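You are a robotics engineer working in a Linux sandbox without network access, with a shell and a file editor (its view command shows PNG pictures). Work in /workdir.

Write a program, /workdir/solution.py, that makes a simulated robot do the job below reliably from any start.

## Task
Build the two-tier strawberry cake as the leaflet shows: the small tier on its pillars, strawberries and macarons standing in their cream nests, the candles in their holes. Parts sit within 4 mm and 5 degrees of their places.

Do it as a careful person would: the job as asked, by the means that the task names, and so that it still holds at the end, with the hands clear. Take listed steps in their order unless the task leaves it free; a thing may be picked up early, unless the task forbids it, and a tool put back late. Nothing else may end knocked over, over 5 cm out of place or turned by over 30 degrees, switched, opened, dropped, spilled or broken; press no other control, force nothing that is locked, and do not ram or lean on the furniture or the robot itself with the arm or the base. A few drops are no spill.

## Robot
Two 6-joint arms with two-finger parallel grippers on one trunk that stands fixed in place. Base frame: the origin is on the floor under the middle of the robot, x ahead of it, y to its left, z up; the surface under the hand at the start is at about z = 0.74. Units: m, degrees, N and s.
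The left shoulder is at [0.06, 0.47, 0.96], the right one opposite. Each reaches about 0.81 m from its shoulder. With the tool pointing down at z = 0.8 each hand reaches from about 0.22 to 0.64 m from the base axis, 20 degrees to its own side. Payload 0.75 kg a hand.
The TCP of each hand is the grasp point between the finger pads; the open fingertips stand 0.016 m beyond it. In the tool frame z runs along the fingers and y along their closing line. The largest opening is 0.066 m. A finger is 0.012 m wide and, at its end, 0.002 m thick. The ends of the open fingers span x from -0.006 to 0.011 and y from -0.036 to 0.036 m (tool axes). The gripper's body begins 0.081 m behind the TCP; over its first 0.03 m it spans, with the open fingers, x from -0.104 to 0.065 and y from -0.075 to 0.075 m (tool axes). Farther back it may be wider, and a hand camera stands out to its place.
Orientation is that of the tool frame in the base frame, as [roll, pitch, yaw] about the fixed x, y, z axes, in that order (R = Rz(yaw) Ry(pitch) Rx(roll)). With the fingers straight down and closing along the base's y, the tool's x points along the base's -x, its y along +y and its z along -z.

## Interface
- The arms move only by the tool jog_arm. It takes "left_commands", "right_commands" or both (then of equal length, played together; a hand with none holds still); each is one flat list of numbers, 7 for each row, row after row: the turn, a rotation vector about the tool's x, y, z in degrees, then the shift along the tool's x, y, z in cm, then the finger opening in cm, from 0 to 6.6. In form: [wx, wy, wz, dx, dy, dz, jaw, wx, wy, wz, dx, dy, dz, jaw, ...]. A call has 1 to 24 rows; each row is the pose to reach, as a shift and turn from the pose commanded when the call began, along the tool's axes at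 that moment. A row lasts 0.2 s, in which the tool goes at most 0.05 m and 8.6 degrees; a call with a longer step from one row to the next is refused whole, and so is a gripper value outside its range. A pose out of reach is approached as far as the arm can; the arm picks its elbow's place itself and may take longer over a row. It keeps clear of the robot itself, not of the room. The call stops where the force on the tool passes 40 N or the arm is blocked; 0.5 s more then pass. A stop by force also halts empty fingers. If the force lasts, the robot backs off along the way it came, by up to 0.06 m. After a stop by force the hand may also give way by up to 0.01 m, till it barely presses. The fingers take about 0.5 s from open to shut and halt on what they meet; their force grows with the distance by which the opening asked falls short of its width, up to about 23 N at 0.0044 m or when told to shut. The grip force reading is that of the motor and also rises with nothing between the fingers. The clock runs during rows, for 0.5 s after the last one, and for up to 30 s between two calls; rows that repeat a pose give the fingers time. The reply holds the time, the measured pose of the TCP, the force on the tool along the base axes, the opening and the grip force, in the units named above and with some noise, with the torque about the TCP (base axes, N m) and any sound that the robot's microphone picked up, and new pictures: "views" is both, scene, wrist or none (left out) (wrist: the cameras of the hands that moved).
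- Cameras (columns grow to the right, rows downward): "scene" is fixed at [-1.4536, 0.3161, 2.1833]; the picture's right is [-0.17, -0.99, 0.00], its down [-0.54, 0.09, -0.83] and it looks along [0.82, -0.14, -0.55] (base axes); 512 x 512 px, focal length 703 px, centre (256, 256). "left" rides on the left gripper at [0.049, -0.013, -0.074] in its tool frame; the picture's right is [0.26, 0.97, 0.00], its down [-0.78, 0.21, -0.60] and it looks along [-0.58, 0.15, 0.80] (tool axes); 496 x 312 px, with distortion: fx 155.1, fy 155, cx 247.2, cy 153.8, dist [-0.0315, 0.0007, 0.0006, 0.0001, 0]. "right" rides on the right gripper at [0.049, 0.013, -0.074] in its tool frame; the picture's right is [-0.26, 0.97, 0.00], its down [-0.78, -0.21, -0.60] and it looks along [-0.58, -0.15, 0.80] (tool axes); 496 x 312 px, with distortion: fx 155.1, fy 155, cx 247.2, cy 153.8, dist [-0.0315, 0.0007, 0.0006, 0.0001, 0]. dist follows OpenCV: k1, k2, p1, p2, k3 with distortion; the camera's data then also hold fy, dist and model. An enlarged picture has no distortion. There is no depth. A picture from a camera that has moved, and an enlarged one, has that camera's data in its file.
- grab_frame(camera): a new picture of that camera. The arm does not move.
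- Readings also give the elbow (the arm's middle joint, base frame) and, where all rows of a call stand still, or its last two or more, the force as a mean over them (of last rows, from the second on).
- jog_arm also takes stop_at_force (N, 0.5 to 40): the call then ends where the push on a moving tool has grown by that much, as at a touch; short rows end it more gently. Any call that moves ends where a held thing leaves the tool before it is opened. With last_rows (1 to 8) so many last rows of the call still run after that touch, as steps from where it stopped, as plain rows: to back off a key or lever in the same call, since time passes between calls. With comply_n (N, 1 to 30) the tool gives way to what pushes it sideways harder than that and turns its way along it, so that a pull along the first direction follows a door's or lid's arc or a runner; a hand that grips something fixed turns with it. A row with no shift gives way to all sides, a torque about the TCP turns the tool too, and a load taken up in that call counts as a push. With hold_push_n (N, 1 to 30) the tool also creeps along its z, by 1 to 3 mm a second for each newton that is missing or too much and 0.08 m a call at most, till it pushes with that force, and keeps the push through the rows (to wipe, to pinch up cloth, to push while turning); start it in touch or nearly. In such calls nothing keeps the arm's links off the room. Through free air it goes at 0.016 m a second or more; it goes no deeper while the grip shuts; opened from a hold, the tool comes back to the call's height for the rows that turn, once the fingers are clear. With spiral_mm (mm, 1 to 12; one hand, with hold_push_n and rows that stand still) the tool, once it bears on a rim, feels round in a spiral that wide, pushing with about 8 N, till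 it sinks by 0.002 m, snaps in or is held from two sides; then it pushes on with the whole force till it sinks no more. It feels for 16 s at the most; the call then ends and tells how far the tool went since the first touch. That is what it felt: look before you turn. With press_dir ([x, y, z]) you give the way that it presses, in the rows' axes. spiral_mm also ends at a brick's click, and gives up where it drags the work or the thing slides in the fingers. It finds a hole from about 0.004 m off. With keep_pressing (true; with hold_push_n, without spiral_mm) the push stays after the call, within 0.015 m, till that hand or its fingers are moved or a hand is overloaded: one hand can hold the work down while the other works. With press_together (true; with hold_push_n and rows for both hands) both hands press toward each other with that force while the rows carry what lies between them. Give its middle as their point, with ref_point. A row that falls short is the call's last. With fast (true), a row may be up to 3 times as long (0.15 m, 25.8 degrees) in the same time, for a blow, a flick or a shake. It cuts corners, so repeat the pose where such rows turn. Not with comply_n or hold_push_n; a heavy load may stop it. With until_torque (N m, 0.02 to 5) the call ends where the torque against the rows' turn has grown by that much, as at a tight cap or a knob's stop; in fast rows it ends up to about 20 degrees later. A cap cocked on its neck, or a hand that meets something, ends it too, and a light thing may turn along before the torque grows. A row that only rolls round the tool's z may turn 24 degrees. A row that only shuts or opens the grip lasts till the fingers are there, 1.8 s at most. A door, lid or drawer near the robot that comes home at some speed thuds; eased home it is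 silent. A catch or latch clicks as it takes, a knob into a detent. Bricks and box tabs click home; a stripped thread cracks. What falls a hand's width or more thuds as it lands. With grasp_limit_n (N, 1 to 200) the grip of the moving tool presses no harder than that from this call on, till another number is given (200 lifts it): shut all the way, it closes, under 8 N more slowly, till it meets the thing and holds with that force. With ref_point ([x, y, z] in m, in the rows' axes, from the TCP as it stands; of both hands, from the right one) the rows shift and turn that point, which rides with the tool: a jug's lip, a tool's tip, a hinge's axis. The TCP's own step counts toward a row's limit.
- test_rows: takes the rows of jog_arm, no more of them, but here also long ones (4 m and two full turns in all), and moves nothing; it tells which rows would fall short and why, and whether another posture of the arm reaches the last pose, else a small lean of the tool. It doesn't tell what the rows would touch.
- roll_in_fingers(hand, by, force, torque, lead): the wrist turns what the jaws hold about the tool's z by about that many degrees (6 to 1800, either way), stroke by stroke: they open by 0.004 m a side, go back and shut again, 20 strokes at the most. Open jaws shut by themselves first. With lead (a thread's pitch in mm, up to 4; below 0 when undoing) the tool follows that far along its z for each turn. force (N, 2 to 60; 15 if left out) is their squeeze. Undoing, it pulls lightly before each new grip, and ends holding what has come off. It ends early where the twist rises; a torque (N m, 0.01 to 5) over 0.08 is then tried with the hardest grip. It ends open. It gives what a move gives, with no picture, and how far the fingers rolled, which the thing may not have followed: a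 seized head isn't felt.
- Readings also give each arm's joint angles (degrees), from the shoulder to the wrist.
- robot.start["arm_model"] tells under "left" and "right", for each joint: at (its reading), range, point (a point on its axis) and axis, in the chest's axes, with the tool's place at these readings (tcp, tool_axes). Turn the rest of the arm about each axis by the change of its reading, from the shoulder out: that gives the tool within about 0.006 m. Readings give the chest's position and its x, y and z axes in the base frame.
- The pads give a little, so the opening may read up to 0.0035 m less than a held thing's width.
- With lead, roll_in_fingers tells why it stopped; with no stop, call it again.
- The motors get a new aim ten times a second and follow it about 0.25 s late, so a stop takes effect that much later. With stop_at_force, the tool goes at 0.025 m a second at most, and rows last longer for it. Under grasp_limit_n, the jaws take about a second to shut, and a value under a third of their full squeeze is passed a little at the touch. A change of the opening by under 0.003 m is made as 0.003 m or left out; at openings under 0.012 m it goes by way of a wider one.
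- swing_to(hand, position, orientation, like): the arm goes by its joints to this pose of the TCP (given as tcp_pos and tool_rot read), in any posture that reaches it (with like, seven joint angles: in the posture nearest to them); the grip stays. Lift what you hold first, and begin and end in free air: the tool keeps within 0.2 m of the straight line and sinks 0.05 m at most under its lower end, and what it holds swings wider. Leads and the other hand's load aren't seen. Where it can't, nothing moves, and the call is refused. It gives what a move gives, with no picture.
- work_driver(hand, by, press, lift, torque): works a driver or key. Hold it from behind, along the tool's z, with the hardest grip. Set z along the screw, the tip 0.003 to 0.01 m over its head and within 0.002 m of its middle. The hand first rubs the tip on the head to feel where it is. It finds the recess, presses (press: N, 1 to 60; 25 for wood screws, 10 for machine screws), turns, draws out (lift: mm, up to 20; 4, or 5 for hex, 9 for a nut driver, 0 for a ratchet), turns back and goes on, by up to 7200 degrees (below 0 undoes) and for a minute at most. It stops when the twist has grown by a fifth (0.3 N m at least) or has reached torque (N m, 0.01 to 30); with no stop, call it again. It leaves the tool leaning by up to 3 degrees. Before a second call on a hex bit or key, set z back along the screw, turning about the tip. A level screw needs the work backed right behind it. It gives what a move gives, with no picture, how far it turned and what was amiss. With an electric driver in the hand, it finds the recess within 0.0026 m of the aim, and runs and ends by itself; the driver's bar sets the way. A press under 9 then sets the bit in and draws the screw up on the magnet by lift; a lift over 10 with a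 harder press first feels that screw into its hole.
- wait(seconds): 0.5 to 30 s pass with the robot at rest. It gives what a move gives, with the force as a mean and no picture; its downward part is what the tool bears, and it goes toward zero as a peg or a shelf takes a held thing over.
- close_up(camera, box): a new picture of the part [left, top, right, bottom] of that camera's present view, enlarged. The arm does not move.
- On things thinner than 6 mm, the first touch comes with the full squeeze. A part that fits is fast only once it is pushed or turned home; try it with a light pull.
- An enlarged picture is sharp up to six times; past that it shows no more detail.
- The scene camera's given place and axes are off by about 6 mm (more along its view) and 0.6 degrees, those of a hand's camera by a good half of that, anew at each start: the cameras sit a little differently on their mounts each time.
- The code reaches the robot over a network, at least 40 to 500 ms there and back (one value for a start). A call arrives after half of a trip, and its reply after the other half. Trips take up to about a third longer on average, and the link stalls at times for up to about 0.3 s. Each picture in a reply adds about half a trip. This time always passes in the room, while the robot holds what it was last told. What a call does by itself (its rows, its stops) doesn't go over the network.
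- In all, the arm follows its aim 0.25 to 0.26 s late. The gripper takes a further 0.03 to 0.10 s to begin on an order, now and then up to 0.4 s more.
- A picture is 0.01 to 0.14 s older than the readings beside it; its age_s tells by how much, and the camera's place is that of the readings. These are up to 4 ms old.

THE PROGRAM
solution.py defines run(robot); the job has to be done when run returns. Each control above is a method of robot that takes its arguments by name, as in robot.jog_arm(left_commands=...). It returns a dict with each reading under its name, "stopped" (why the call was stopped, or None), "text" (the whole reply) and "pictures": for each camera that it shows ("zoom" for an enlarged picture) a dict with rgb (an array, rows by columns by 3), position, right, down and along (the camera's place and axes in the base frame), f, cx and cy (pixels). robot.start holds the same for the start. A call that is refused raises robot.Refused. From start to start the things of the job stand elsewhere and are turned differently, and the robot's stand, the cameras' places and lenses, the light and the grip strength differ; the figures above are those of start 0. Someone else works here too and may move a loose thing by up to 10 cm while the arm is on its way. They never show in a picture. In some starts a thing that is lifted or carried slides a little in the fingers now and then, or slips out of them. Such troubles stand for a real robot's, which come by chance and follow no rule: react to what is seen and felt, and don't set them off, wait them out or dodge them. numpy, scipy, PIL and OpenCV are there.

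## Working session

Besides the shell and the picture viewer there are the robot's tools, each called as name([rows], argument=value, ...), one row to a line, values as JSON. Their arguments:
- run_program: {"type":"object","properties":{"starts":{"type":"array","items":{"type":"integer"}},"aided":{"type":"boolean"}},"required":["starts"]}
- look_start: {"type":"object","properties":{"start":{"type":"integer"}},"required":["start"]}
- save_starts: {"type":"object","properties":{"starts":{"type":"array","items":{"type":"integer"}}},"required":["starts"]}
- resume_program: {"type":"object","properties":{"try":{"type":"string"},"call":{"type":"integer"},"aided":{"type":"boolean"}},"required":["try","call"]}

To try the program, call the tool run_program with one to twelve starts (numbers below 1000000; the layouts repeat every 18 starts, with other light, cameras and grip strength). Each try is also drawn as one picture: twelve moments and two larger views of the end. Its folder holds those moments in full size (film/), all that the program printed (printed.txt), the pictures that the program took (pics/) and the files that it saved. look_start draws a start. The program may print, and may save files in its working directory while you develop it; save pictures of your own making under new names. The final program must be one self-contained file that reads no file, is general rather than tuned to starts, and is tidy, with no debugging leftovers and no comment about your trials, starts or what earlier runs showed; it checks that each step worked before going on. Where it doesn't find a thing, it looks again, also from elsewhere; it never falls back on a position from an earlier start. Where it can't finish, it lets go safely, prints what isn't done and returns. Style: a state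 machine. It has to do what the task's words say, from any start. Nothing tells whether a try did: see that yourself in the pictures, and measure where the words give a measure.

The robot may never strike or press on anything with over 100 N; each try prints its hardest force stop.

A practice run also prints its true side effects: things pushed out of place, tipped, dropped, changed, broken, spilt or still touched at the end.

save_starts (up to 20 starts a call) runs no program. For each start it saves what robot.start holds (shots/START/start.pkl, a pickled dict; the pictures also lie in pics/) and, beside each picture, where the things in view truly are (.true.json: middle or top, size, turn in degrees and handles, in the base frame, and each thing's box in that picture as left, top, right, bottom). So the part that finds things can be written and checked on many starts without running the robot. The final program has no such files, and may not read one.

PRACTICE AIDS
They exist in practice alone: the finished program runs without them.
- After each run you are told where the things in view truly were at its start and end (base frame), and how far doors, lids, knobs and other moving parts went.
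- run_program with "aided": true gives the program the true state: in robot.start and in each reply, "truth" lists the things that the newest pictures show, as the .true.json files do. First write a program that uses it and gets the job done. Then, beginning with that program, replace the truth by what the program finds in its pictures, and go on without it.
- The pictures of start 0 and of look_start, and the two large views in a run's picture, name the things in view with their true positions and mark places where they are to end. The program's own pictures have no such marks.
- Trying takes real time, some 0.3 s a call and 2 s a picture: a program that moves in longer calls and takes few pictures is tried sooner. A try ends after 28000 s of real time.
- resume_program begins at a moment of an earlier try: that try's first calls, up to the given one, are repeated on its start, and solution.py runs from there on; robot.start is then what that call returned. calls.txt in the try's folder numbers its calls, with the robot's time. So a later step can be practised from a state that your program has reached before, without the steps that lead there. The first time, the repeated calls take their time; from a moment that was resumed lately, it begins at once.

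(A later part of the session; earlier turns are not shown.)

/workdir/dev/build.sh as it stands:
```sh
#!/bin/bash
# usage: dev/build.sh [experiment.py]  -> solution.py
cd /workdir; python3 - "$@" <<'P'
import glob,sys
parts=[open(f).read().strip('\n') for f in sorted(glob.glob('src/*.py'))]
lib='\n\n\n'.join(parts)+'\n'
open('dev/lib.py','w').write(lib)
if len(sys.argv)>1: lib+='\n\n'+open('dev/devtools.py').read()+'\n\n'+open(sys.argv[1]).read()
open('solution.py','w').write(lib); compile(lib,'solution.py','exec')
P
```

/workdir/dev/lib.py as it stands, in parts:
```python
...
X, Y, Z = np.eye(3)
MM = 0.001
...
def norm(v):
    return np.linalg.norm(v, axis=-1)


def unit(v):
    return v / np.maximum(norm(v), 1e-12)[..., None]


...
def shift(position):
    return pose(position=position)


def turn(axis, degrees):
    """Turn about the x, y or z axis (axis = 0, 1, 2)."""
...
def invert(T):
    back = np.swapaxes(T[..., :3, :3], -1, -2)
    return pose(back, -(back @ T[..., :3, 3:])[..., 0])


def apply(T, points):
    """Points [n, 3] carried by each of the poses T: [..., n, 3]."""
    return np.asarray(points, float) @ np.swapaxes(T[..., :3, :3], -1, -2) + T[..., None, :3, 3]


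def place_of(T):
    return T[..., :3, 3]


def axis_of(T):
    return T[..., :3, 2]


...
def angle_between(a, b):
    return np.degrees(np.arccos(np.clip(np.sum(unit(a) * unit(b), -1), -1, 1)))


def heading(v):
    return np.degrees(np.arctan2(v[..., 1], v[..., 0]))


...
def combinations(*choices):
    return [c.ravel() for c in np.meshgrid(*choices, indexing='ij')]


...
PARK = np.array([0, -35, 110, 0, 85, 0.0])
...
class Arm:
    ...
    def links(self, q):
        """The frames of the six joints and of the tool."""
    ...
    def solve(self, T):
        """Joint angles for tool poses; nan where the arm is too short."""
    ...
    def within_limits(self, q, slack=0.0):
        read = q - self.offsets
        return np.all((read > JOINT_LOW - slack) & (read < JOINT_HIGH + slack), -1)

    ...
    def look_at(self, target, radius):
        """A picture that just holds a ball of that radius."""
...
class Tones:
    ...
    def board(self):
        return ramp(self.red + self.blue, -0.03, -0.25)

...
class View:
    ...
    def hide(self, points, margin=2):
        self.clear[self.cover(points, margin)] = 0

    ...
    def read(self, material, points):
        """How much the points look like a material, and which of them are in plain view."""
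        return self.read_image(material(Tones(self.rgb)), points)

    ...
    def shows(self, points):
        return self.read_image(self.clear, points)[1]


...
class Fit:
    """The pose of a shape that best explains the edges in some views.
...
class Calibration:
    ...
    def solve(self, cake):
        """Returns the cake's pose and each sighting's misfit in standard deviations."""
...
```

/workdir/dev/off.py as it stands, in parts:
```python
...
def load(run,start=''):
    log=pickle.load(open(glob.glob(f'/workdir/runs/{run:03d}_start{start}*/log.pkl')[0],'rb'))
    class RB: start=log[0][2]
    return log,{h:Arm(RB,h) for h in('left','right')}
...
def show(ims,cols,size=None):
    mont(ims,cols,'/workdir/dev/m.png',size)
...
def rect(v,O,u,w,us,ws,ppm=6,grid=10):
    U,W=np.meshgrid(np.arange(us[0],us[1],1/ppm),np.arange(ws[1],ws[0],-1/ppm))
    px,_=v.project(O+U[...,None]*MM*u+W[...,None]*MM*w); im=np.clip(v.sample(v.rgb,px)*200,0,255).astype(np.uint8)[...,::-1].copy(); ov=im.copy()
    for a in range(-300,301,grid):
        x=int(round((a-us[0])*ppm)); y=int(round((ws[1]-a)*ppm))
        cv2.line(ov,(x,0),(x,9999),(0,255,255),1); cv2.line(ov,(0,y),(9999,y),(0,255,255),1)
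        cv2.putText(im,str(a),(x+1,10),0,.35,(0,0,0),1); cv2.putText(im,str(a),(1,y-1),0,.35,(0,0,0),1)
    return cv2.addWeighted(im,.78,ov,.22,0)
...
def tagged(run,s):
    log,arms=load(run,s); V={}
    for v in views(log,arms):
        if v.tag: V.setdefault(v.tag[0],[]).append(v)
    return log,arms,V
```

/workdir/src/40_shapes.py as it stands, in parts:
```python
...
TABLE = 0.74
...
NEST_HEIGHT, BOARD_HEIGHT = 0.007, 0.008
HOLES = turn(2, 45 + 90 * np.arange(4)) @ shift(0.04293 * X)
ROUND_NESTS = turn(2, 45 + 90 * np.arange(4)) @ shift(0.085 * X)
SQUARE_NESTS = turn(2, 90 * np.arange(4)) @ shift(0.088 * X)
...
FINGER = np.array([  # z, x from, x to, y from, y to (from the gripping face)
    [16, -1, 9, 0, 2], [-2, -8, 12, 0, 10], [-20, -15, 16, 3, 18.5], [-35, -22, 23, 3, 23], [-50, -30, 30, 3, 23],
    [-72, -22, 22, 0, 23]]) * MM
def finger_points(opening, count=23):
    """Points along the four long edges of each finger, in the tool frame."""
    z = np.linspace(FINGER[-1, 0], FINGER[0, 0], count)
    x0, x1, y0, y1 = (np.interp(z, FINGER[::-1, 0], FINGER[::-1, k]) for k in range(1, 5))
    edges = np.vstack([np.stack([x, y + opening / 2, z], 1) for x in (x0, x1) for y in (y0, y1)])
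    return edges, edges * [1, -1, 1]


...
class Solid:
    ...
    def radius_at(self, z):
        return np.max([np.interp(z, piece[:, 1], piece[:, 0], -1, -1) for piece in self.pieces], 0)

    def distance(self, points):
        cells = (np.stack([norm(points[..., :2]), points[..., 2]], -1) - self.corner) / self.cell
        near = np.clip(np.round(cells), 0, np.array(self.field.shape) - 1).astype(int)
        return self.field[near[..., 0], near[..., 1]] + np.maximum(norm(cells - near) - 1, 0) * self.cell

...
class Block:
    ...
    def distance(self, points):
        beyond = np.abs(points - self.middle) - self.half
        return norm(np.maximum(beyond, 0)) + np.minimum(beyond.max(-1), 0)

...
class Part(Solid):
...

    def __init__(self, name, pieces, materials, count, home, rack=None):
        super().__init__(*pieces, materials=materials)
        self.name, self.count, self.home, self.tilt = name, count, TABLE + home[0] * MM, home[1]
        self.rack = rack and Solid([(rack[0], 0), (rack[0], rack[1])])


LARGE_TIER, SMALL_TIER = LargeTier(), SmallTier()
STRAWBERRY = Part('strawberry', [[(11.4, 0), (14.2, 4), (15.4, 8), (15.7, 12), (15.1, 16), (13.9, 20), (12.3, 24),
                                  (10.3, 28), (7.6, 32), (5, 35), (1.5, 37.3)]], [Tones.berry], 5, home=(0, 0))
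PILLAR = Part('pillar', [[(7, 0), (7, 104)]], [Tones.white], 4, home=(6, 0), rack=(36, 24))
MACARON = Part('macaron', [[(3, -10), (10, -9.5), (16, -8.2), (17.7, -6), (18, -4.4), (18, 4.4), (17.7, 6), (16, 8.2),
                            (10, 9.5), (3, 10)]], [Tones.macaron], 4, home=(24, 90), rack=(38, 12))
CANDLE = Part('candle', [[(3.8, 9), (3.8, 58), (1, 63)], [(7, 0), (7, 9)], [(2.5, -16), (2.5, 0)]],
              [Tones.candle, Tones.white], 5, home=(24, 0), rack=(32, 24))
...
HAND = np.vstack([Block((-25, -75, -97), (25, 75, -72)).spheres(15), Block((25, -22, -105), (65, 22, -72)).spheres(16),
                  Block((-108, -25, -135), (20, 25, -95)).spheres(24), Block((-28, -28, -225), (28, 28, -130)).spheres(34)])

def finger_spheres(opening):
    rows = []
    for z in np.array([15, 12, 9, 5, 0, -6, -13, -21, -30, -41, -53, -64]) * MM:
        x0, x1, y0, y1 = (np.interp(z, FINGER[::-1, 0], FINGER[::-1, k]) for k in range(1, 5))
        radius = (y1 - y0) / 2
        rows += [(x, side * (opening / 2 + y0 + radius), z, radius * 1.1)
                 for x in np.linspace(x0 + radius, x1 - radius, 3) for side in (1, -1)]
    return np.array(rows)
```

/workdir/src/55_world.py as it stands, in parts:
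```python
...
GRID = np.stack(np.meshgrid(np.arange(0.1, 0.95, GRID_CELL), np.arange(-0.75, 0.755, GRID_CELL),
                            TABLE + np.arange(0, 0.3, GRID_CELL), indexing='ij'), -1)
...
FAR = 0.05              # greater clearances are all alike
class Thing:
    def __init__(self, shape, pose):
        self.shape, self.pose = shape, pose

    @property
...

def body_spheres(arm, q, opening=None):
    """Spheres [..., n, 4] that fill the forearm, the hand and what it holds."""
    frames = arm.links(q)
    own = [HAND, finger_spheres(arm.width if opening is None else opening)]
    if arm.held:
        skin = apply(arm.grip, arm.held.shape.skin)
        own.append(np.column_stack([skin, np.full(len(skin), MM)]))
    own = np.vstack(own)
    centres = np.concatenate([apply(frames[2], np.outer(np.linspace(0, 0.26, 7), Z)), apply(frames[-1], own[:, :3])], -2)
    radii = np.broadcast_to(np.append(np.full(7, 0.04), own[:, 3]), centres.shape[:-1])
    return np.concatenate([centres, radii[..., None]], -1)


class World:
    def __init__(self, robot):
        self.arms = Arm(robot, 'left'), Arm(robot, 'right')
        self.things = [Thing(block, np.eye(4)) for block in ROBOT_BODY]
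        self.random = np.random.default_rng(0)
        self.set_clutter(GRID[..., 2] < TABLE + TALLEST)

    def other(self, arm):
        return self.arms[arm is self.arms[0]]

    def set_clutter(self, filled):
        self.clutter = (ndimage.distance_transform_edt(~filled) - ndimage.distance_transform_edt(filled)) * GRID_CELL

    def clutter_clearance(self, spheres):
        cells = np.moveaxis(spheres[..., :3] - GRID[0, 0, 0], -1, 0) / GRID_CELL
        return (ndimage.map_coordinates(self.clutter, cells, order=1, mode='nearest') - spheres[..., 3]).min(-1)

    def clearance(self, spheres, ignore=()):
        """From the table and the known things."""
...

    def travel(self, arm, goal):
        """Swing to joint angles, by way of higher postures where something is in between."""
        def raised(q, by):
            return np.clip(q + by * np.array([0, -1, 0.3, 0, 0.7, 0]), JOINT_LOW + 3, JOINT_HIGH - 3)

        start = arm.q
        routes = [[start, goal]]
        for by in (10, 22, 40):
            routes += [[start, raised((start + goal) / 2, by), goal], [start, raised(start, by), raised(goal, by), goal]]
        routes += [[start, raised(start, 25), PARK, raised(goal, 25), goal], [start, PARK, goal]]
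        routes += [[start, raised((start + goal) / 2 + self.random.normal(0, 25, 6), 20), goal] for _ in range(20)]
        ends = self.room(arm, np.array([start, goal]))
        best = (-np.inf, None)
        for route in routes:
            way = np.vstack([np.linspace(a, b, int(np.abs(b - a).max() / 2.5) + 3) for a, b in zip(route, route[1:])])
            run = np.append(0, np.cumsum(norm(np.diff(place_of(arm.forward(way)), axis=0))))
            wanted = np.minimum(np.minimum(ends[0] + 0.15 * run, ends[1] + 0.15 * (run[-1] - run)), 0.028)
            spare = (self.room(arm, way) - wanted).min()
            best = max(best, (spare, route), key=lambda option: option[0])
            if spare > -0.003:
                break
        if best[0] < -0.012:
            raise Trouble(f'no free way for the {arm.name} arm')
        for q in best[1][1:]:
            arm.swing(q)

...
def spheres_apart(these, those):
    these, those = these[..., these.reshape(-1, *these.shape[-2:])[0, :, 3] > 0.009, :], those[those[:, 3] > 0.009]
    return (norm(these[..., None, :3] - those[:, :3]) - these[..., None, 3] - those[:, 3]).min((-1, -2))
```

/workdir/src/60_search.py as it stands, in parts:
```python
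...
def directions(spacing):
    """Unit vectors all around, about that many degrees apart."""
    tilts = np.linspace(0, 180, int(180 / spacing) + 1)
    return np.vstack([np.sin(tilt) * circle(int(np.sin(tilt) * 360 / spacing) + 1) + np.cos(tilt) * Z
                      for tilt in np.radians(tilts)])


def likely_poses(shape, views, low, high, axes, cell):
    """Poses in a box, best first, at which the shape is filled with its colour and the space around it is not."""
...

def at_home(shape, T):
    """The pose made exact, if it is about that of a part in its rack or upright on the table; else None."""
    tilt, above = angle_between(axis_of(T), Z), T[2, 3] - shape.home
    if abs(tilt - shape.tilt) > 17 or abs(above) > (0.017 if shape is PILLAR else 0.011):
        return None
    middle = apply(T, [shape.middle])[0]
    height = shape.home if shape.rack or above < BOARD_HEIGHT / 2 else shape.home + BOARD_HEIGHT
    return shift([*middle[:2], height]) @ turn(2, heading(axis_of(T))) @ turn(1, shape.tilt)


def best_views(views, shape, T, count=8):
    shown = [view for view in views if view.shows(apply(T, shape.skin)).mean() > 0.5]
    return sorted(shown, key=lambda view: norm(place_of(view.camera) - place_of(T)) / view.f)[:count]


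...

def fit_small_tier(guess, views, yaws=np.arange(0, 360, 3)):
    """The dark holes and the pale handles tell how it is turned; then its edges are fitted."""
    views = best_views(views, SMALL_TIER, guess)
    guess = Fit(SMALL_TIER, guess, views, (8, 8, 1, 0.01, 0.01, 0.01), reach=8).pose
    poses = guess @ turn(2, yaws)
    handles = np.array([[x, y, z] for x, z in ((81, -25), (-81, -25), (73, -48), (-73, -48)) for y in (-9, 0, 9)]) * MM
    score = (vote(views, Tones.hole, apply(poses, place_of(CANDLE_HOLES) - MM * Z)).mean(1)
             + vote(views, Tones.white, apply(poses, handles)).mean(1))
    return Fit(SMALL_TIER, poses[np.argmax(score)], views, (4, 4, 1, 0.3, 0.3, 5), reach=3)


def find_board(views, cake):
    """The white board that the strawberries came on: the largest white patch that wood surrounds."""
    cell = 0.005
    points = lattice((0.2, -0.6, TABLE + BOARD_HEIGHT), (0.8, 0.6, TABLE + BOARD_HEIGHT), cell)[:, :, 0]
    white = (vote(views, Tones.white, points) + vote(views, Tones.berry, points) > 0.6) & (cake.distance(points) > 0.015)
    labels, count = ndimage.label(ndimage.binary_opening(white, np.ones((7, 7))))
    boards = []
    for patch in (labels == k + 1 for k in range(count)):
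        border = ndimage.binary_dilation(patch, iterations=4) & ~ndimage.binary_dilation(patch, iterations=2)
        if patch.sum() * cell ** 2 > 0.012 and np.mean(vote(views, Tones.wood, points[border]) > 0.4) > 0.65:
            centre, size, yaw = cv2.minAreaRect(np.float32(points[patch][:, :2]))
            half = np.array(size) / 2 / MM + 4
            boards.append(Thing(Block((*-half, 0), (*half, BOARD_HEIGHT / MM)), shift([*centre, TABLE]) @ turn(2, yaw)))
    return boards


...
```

View /workdir/dev/m.png

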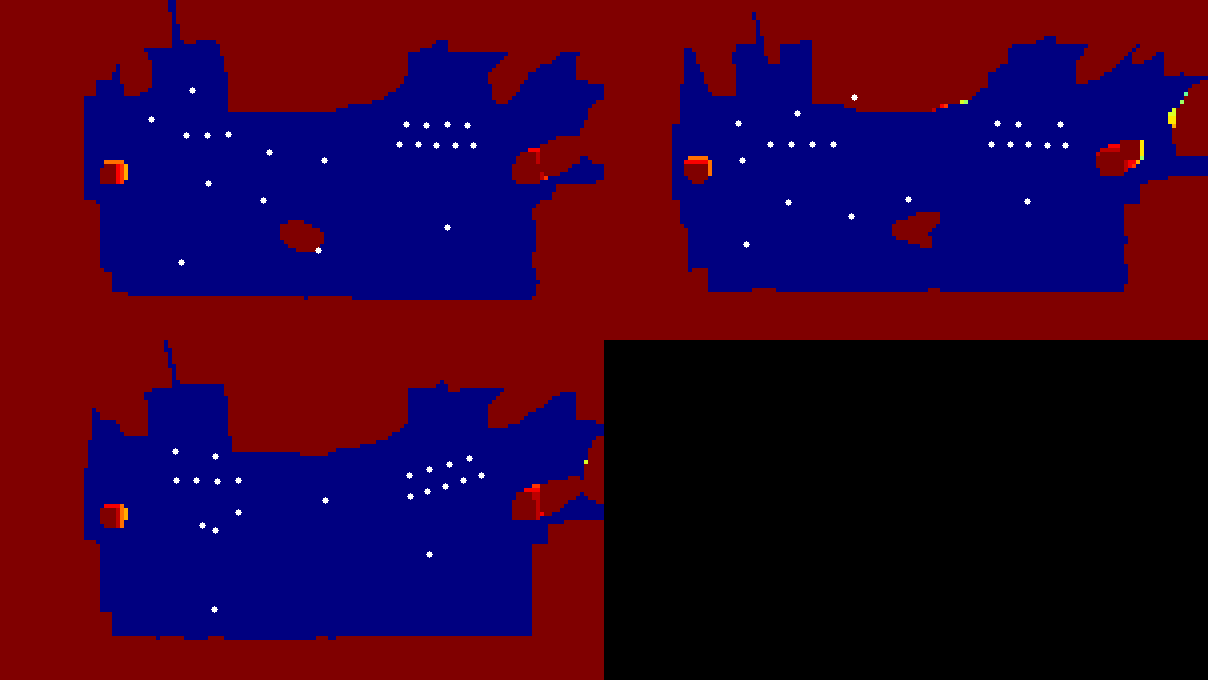

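```bash
cd /workdir; python3 - <<'P'
p='src/60_search.py'; s=open(p).read()
a=s.index("def at_home"); b=s.index("def fit_small_tier")
s=s[:a]+'''def best_views(views, shape, T, count=6):
    shown = [view for view in views if view.shows(apply(T, shape.skin)).mean() > 0.5]
    return sorted(shown, key=lambda view: norm(place_of(view.camera) - place_of(T)) / view.f)[:count]


def fit_at_home(shape, guess, views, reach=6.0):
    """Fit a part that stands as parts do at the start: in its rack, or upright on the table or the board."""
    freedom = (0.7, 5, 5, 10, 1, 0.01) if shape.tilt else (5, 5, 0.7, 1, 1, 0.01)
    return Fit(shape, guess, views, freedom, reach, floor=TABLE + (shape.rack.top if shape.rack else 0))


def fit_anyhow(world, shape, guess, views):
    """The part near a guess and how well it fits: at home if that explains the pictures about as well."""
    views, middle = best_views(views, shape, guess), apply(guess, [shape.middle])[0]
    core = np.mean(shape.pieces[0][[0, -1], 1]) * Z
    turns = turn(0, [0] if shape.flips else [0, 180])
    if shape is STRAWBERRY:
        turns = invert(pose(guess[:3, :3])) @ turn(2, np.arange(0, 360, 60)) @ turn(1, 100)
    fits = [Fit(shape, start, views, (6, 6, 6, 25, 25, 0.01), reach=6) for start in guess @ shift(core) @ turns @ shift(-core)]
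    loose = max(fits, key=lambda fit: fit.support)
    height = shape.home if shape.rack else world.ground(middle)
    home = fit_at_home(shape, shift([*middle[:2], height]) @ turn(2, heading(axis_of(loose.pose))) @ turn(1, shape.tilt), views)
    if home.support + 0.06 > loose.support:
        return Thing(shape, home.pose, at_home=True), home.support + 0.06
    return Thing(shape, loose.pose), loose.support


def find_parts(world, shape, views, low, high, count):
    """Up to count parts in a box that aren't known yet, the surest first."""
    def is_new(poses):
        points = apply(poses, [shape.middle])
        spheres = np.pad(points, ((0, 0), (0, 0), (0, 1)))
        return ((world.clearance(spheres, ignore=world.racks) > 0.4 * min(shape.pieces[0][:, 0].max(), 0.01))
                & (world.clutter_clearance(spheres) > -0.012))

    axes = np.vstack([Z, directions(14 if shape.size > 0.03 else 40)])
    poses = likely_poses(shape, views, low, high, axes, 0.005 if norm(high - low) > 0.5 else 0.004)
    poses, found = poses[is_new(poses)], []
    while len(poses) and len(found) < 2 * count + 2:
        thing, support = fit_anyhow(world, shape, poses[0], views)
        found.append((support * is_new(thing.pose[None])[0], thing))
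        middles = apply(poses, [shape.middle])[:, 0]
        poses = poses[(Thing(shape, poses[0]).distance(middles) > 0.012) & (thing.distance(middles) > 0.012)]
    parts = []
    for support, thing in sorted(found, key=lambda entry: -entry[0]):
        if support > 0.55 and all(other.distance(thing.middle) > 0.004 for other in parts):
            parts.append(thing)
    return parts[:count]


'''+s[b:]
s=s.replace("def fit_small_tier(guess, views, yaws=np.arange(0, 360, 3)):",'''def find_small_tier(world, views):
    poses = likely_poses(SMALL_TIER, views, np.array([0.2, -0.56, 0.775]), np.array([0.8, 0.56, 0.785]), Z[None], 0.008)
    poses = poses[world.cake.distance(place_of(poses)) > 0.05]
    if len(poses):
        fit = fit_small_tier(shift([*place_of(poses[0])[:2], TABLE - SMALL_TIER.foot]), views)
        if fit.support > 0.5:
            return Thing(SMALL_TIER, fit.pose)


def fit_small_tier(guess, views):''').replace("poses = guess @ turn(2, yaws)","poses = guess @ turn(2, np.arange(0, 360, 3))")
s=s.replace("def find_board(","def find_boards(")
open(p,'w').write(s)

p='src/40_shapes.py'; s=open(p).read()
s=s.replace("def __init__(self, name, pieces, materials, count, home, rack=None):","def __init__(self, name, pieces, materials, count, home, rack=None, flips=False):")
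s=s.replace("        self.rack = rack and","        self.flips = flips                      # it is the same either way up\n        self.rack = rack and")
s=s.replace("rack=(36, 24))","rack=(36, 24), flips=True)").replace("rack=(38, 12))","rack=(38, 12), flips=True)")
a=s.index("def finger_spheres")
s=s[:a]+'''def finger_spheres():
    rows = []
    for z in np.array([15, 12, 9, 5, 0, -6, -13, -21, -30, -41, -53, -64]) * MM:
        x0, x1, y0, y1 = (np.interp(z, FINGER[::-1, 0], FINGER[::-1, k]) for k in range(1, 5))
        radius = (y1 - y0) / 2
        rows += [(x, side * (y0 + radius), z, radius) for x in np.linspace(x0 + radius, x1 - radius, 3) for side in (1, -1)]
    return np.array(rows)


FINGERS = finger_spheres()
'''
open(p,'w').write(s)

p='src/55_world.py'; s=open(p).read()
s=s.replace('''    def __init__(self, shape, pose):
        self.shape, self.pose = shape, pose
''','''    def __init__(self, shape, pose, at_home=False):
        self.shape, self.pose, self.at_home = shape, pose, at_home
        self.seat = None
''')
a=s.index("def body_spheres"); b=s.index("class World")
s=s[:a]+'''def body_spheres(arm, q, opening=None):
    """Spheres [..., n, 4] that fill the forearm, the hand and what it holds; with an opening, the empty hand."""
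    frames, own = arm.links(q), np.vstack([FINGERS, HAND])
    if opening is None:
        opening = max(arm.width, arm.jaw)
        if arm.held:
            skin = apply(arm.grip, arm.held.shape.skin)
            own = np.vstack([own, np.column_stack([skin, np.full(len(skin), MM)])])
    spread = np.outer(np.sign(own[:, 1]) * (np.arange(len(own)) < len(FINGERS)), Y)
    hand = apply(frames[-1], own[:, :3] + np.multiply.outer(opening, spread) / 2)
    centres = np.concatenate([apply(frames[2], np.outer(np.linspace(0, 0.26, 7), Z)), hand], -2)
    radii = np.broadcast_to(np.append(np.full(7, 0.04), own[:, 3]), centres.shape[:-1])
    return np.concatenate([centres, radii[..., None]], -1)


'''+s[b:]
s=s.replace("        self.random = np","        self.cake = self.small_tier = None\n        self.racks, self.boards = [], []\n        self.random = np")
s=s.replace('''    def set_clutter(self''','''    def ground(self, point):
        """The height of the table or of the board under a point."""
        return TABLE + BOARD_HEIGHT * any(board.distance(np.append(point[:2], TABLE + 0.004)) < 0 for board in self.boards)

    def parts(self, shape):
        return [thing for thing in self.things if thing.shape is shape]

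    def look(self, arm, target, radius, subject=None):
        """A picture of a place, with the other arm and the parts in front of it masked."""
        view, other = arm.look_at(target, radius), self.other(arm)
        eye = place_of(view.camera)
        for thing in self.things:
            if isinstance(thing.shape, Part) and thing is not subject and norm(thing.middle - eye) < norm(target - eye):
                view.hide(apply(thing.pose, thing.shape.skin), 3)
        for points in (*finger_points(other.width), HAND[:, :3]):
            view.hide(apply(other.tool, points), 3)
        return view

    def set_clutter(self''')
s=s.replace('''        def raised(q, by):''','''        def raised(q, by):''')
s=s.replace('''        start = arm.q
        routes =''','''        start = arm.q
        if np.abs(goal - start).max() < 1.5:
            return
        routes =''')
s=s.replace('''    def travel(self, arm, goal):''','''    def apart(self, arm, q, postures):
        """Which of an arm's postures q leave room for the other arm in all of its postures."""
        spheres = body_spheres(self.other(arm), np.array(postures)).reshape(-1, 4)
        return spheres_apart(body_spheres(arm, q), spheres) > 0.055

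    def make_way(self, arm, postures):
        other = self.other(arm)
        if not self.apart(other, other.q, postures):
            self.travel(other, PARK)

    def travel(self, arm, goal):''')
open(p,'w').write(s)
P
cat > src/70_planning.py <<'E'
# ---------------------------------------------------------------------------
# Choosing the arm, the grip and the way for a part
# ---------------------------------------------------------------------------

PAD = 0.003 * X         # the middle of the fingers' ends, in the tool frame
SPARE = 0.013           # how much wider than a part the fingers open beside it
STAND_OFF = 0.05
HOVER = 0.014
PILLAR_DEPTH = 0.06
AROUND = turn(2, np.arange(0, 360, 7.5))


class Seat:
    """A place for a part: on a tier, or on the table on the way there. depth: how far the part sinks into it."""

    def __init__(self, shape, tier, local, depth):
        self.shape, self.tier, self.local, self.depth = shape, tier, local, depth
        self.part = None

    @property
    def pose(self):
        return self.tier.pose @ self.local if self.tier else self.local


class Grips:
    """Ways to hold a part: poses of the tool in the part's frame, with the widths held and what speaks against each."""

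    def __init__(self, tool, width, cost):
        self.tool, self.width, self.cost = tool, np.broadcast_to(width, len(tool)), np.broadcast_to(cost, len(tool))

    def __add__(self, other):
        return Grips(*(np.concatenate(pair) for pair in zip(vars(self).values(), vars(other).values())))


def side_grips(shape, heights, tilts, depths, cost=0):
    """The fingers close across the part's axis. The first height and the first depth are the best."""
    height, tilt, roll, depth = combinations(np.array(heights) * MM, tilts, (0, 180), np.array(depths) * MM)
    tool = shift(np.outer(height, Z)) @ turn(1, 180 - tilt) @ turn(2, roll) @ shift(-np.outer(depth, Z) - PAD)
    cost += np.abs(height / MM - heights[0]) / 15 + np.abs(depth / MM - depths[0]) / 6 + ((tilt - 35) / 50) ** 2
    return Grips(tool, 2 * shape.radius_at(height), cost)


def face_grips(depths):
    side, depth = combinations((90, -90), np.array(depths) * MM)
    return Grips(turn(0, side) @ shift(-np.outer(depth, Z) - PAD), 0.02, np.abs(depth / MM - depths[0]) / 6)


GRIPS = {PILLAR: side_grips(PILLAR, (88, 96), np.arange(15, 125, 7.5), (6,)),
         STRAWBERRY: side_grips(STRAWBERRY, (16, 19), np.arange(0, 125, 7.5), (10, 12)),
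         MACARON: face_grips((9, 11, 13)) + side_grips(MACARON, (0,), np.arange(20, 161, 10), (11,), cost=4),
         CANDLE: side_grips(CANDLE, (38, 50), np.arange(15, 125, 7.5), (7,))}


def way_back(tool):
    """The direction in which the open hand comes and goes: between backward and upward, along the fingers' faces."""
    back, across = Z - axis_of(tool), tool[..., :3, 1]
    return unit(back - across * np.sum(back * across, -1, keepdims=True))


def awkwardness(q):
    return (np.maximum(40 - q[..., 2], 0) / 7 + np.maximum(28 - q[..., 4], 0) / 9
            + (q[..., 3] / 100) ** 2 + (q[..., 5] / 160) ** 4)


def stance_costs(world, arm, part, tools, widths, rise, ignore=()):
    """What speaks against each tool pose at a part: the open hand must come and go, the shut one rise and sink."""
    back = way_back(tools)
    moves = [(0 * back, widths + SPARE), (0.016 * back, widths + SPARE), (0.033 * back, widths + SPARE),
             (STAND_OFF * back, widths + 2 * SPARE), (rise / 2 * Z + 0 * back, widths), (rise * Z + 0 * back, widths)]
    q = np.array([arm.solve(shift(step) @ tools) for step, _ in moves])
    good = np.flatnonzero(np.all(arm.within_limits(q) & (np.abs(q - q[0]).max(-1) < 45), 0))
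    gaps, loose_gaps = np.full((2, len(tools)), -1.0)
    gaps[good] = loose_gaps[good] = FAR
    for k, (_, openings) in enumerate(moves):
        spheres = body_spheres(arm, q[k, good], openings[good])
        gaps[good] = np.minimum(gaps[good], world.clearance(spheres, ignore=(part, *ignore)))
        if k < 4:
            gaps[good] = np.minimum(gaps[good], (part.distance(spheres[..., :3]) - spheres[..., 3]).min(-1) + MM)
        loose_gaps[good] = np.minimum(loose_gaps[good], world.clutter_clearance(spheres))
        good = good[(gaps[good] > MM) & (loose_gaps[good] > 0)]
    costs = np.full(len(tools), np.inf)
    costs[good] = (awkwardness(q[:, good]).max(0) + np.maximum(6 - gaps[good] / MM, 0) ** 2 / 4
                   + np.maximum(2 - loose_gaps[good] / 0.01, 0) ** 2)
    return costs


def best_stances(world, arm, part, rise, ignore=()):
    """For each grip: the least cost around the part's axis, and that tool pose in the part's frame."""
    grips = GRIPS[part.shape]
    local = AROUND[:, None] @ grips.tool
    costs = stance_costs(world, arm, part, (part.pose @ local).reshape(-1, 4, 4), np.tile(grips.width, len(AROUND)),
                         rise, ignore).reshape(len(AROUND), -1)
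    return costs.min(0), local[costs.argmin(0), np.arange(len(grips.tool))]


def rise_from(part):
    """How far a part must rise to come free."""
    return HOVER + (part.seat.depth if part.seat else 0.018 if part.at_home and part.shape.rack else 0.007)


class Move:
    """One arm takes a part to a seat."""

    def __init__(self, cost, arm, part, seat, part_pose, pick, place, width):
        self.cost, self.arm, self.part, self.seat = cost, arm, part, seat
        self.part_pose, self.pick, self.place, self.width = part_pose, pick, place, width


class Planner:
    """Plans moves in the world as it is now."""

    def __init__(self, world):
        self.world, self.known = world, {}

    def stances(self, arm, part, T, rise):
        key = (arm, T.tobytes())
        if key not in self.known:
            self.known[key] = best_stances(self.world, arm, Thing(part.shape, T), rise, ignore=(part,))
        return self.known[key]

    def direct(self, part, seat, source=None):
        """The best move of a part to a seat, from where it is or from another seat; None if there is none."""
        starts, grips, best = [source.pose if source else part.pose], GRIPS[part.shape], None
        if part.shape is PILLAR:
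            starts.append(starts[0] @ shift(PILLAR.top * Z) @ turn(0, 180))
        for arm in self.world.arms:
            place_costs, places = self.stances(arm, part, seat.pose, seat.depth + HOVER)
            for start in starts if np.isfinite(place_costs).any() else ():
                pick_costs, picks = self.stances(arm, part, start, source.depth + HOVER if source else rise_from(part))
                costs = grips.cost + pick_costs + place_costs
                k = np.argmin(costs)
                if costs[k] < (best.cost if best else np.inf):
                    best = Move(costs[k], arm, part, seat, start, picks[k], places[k], grips.width[k])
        return best

    def plan(self, part, seat, stages):
        """The first move of the best way to a seat, which may lead over one of the stages."""
        best = self.direct(part, seat)
        for stage in stages if best is None or best.cost > 9 else ():
            first = self.direct(part, stage)
            second = first and self.direct(part, seat, source=stage)
            if second:
                first.cost += second.cost + 3
                best = first if best is None or first.cost < best.cost else best
        return best
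E
dev/build.sh; cat > dev/t4.py <<'E'
from off import *
import json
def layout(s):
    st=pickle.load(open(f'/workdir/shots/{s}/start.pkl','rb'))
    class RB: start=st
    w=World(RB); w.set_clutter(GRID[...,2]<TABLE-1+(GRID[...,0]>.9)*1.1); T={}
    for f in glob.glob(f'/workdir/shots/{s}/pics/*.true.json'):
        d=json.load(open(f)); d=d if isinstance(d,list) else d.get('things',d)
        for t in d: T[t['name'],tuple(t['centre'])]=t
    get=lambda n:[t for t in T.values() if n in t['name']]
    c=get('large')[0]; w.cake=Thing(LARGE_TIER,shift([*c['centre'][:2],.814])@turn(2,(c['yaw']+45)%90-45))
    c=get('small')[0]; w.small_tier=Thing(SMALL_TIER,shift([*c['centre'][:2],.801])@turn(2,c['yaw'])); w.things+=[w.cake,w.small_tier]
    for sh in (PILLAR,CANDLE,STRAWBERRY):
        for t in get(sh.name):
            w.things.append(Thing(sh,shift([*t['centre'][:2],sh.home]),True))
            if sh.rack: w.racks.append(Thing(sh.rack,shift([*t['centre'][:2],TABLE])))
    w.things+=w.racks
    return w
def mincost(w,sh,T,rise):
    o=[]
    for a in w.arms:
        c,l=best_stances(w,a,Thing(sh,T),rise); o.append((c+GRIPS[sh].cost).min())
    return min(o)
if __name__=='__main__':
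  for s in range(18):
    w=layout(s); t=time.time(); C=w.cake.pose; out=[]
    seats=sorted([Seat(PILLAR,w.cake,h@shift(-PILLAR_DEPTH*Z),PILLAR_DEPTH) for h in HOLES],key=lambda x:-norm(place_of(x.pose)-w.arms[1].shoulder))
    for seat in seats:
        pl=Planner(w); ms=[m for m in (pl.direct(p,seat) for p in w.parts(PILLAR) if not p.seat) if m]
        if ms: m=min(ms,key=lambda m:m.cost); m.part.pose=seat.pose; m.part.seat=seat; out.append(round(m.cost))
        else: out.append('X'); w.things.append(Thing(PILLAR,seat.pose)); w.things[-1].seat=seat
    b=[mincost(w,STRAWBERRY,C@n,.021) for n in ROUND_NESTS]; w.things+=[Thing(STRAWBERRY,C@n) for n in ROUND_NESTS]
    m=[mincost(w,MACARON,C@n@shift(.018*Z)@turn(1,90),.021) for n in SQUARE_NESTS]
    print(s,place_of(C)[:2],round(heading(C[:3,0])),out,np.round(b),np.round(m),round(time.time()-t,1))
E
python3 dev/t4.py
```

```text
0 [0.55 0.02] -2 [1, 0, 0, 0] [1. 0. 0. 1.] [inf  0.  0.  1.] 12.3
1 [ 0.55 -0.05] 2 [0, 0, 0, 0] [1. 0. 0. 1.] [inf  1.  0.  0.] 8.0
2 [0.55 0.06] 1 [3, 1, 1, 0] [1. 0. 1. 1.] [inf  0.  0.  1.] 10.0
3 [ 0.56 -0.01] -1 [0, 0, 0, 0] [1. 0. 0. 1.] [inf  1.  1.  1.] 10.2
4 [ 0.53 -0.03] -3 [0, 0, 0, 0] [1. 0. 0. 1.] [inf  1.  0.  0.] 11.1
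5 [ 0.54 -0.05] 0 [0, 0, 0, 0] [1. 0. 0. 1.] [inf  1.  0.  0.] 8.2
6 [ 0.43 -0.01] -3 [0, 0, 0, 0] [1. 0. 0. 1.] [1. 0. 0. 0.] 16.0
7 [0.46 0.06] 8 [0, 0, 0, 0] [0. 0. 0. 1.] [1. 0. 0. 0.] 14.2
8 [ 0.55 -0.04] 0 [0, 0, 0, 0] [1. 0. 0. 1.] [inf  1.  0.  0.] 11.1
9 [ 0.55 -0.06] -6 [0, 0, 0, 0] [1. 1. 0. 1.] [inf  1.  0.  0.] 10.3
10 [ 0.49 -0.04] 1 [0, 0, 0, 0] [1. 0. 0. 1.] [12.  0.  0.  0.] 14.0
11 [ 0.53 -0.06] 0 [0, 0, 0, 'X'] [1. 0. 0. 1.] [13.  1.  0.  0.] 9.0
12 [ 0.49 -0.01] 1 [0, 0, 0, 0] [1. 0. 0. 1.] [inf  0.  0.  0.] 16.2
13 [ 0.43 -0.06] 4 [0, 0, 0, 0] [1. 0. 0. 0.] [1. 0. 0. 0.] 20.0
14 [0.53 0.01] 2 [0, 0, 0, 0] [1. 0. 0. 1.] [inf  0.  0.  0.] 15.1
15 [ 0.38 -0.1 ] 9 [0, 0, 0, 0] [0. 0. 0. 0.] [0. 0. 0. 0.] 17.8
16 [ 0.55 -0.06] 1 [0, 0, 0, 0] [1. 1. 0. 1.] [inf  1.  0.  0.] 10.5
17 [ 0.53 -0.04] 6 [0, 0, 0, 0] [1. 0. 0. 1.] [inf  1.  0.  0.] 12.7
```

```bash
cd /workdir; cat > dev/t.py <<'E'
from t4 import *
import lib
w=layout(0); base=w.things[:3]
def cost(x,y,yaw,full=True,dyaw=0):
    C=shift([x,y,.814])@turn(2,yaw); w.things=base+[Thing(LARGE_TIER,C)]
    if full: w.things+=[Thing(STRAWBERRY,C@n) for n in ROUND_NESTS]+[Thing(PILLAR,C@h@shift(-.06*Z)) for h in HOLES]
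    g=GRIPS[MACARON]; o=[(best_stances(w,a,Thing(MACARON,C@SQUARE_NESTS[0]@turn(2,dyaw)@shift(.018*Z)@turn(1,90)),.021)[0]+g.cost) for a in w.arms]
    return np.min(o)
for y in (0,.05):
  for x in (.56,.54,.52,.50,.48):
    print(y,x,np.round([cost(x,y,a) for a in (0,5,10,15,20,25,30,35)],1), 'bare',round(cost(x,y,0,False),1))
E
python3 dev/t.py
```

```text
0 0.56 [inf inf inf inf inf inf 1.3 1.3] bare inf
0 0.54 [inf inf inf inf 2.4 1.3 0.9 0.7] bare inf
0 0.52 [inf inf inf 2.  1.3 0.8 0.7 0.7] bare inf
0 0.5 [inf inf 1.7 1.3 0.8 0.8 0.7 0.7] bare 13.8
0 0.48 [inf 1.5 0.9 0.8 0.7 0.7 0.7 0.7] bare 0.9
0.05 0.56 [inf inf inf inf 1.7 1.3 0.8 0.7] bare 13.8
0.05 0.54 [inf inf inf 1.4 0.9 0.8 0.7 0.7] bare 9.9
0.05 0.52 [13.1 13.   1.4  0.8  0.8  0.7  0.7  0.7] bare 8.5
0.05 0.5 [2.5 1.3 0.8 0.7 0.7 0.7 0.7 0.7] bare 0.9
0.05 0.48 [0.9 0.8 0.7 0.7 0.7 0.7 0.5 0.5] bare 0.8
```

```bash
cd /workdir; cat > dev/t.py <<'E'
from off import *
cands=[]
for s in (1,6,9):
    log,arms,V=tagged(25,s); C=[r for n,k,r in log if n=='cal'][0]['cake']; O=place_of(C)*[1,1,0]+TABLE*Z
    for name,vs in V.items():
        for v in vs:
            e=place_of(v.camera); d=norm((e-O)[:2])
            if d<.14: continue
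            for sg in (1,-1):
                u=turn(2,heading(e-O)+sg*np.degrees(np.arccos(.125/d)))[:3,0]; P=O+np.outer([.11,.135],u)
                if v.shows(P).all(): cands.append(((90-angle_between(e-P[0],Z))+norm(e-P[0])/v.f*2e4,v,O,u))
cands.sort(key=lambda c:c[0]); print([round(c[0]) for c in cands[:6]])
show([rect(v,O,u,Z,(95,140),(-8,25),9,5) for _,v,O,u in cands[:3]],3)
E
python3 dev/t.py
```

```text
[34, 36, 36, 37, 38, 43]
```

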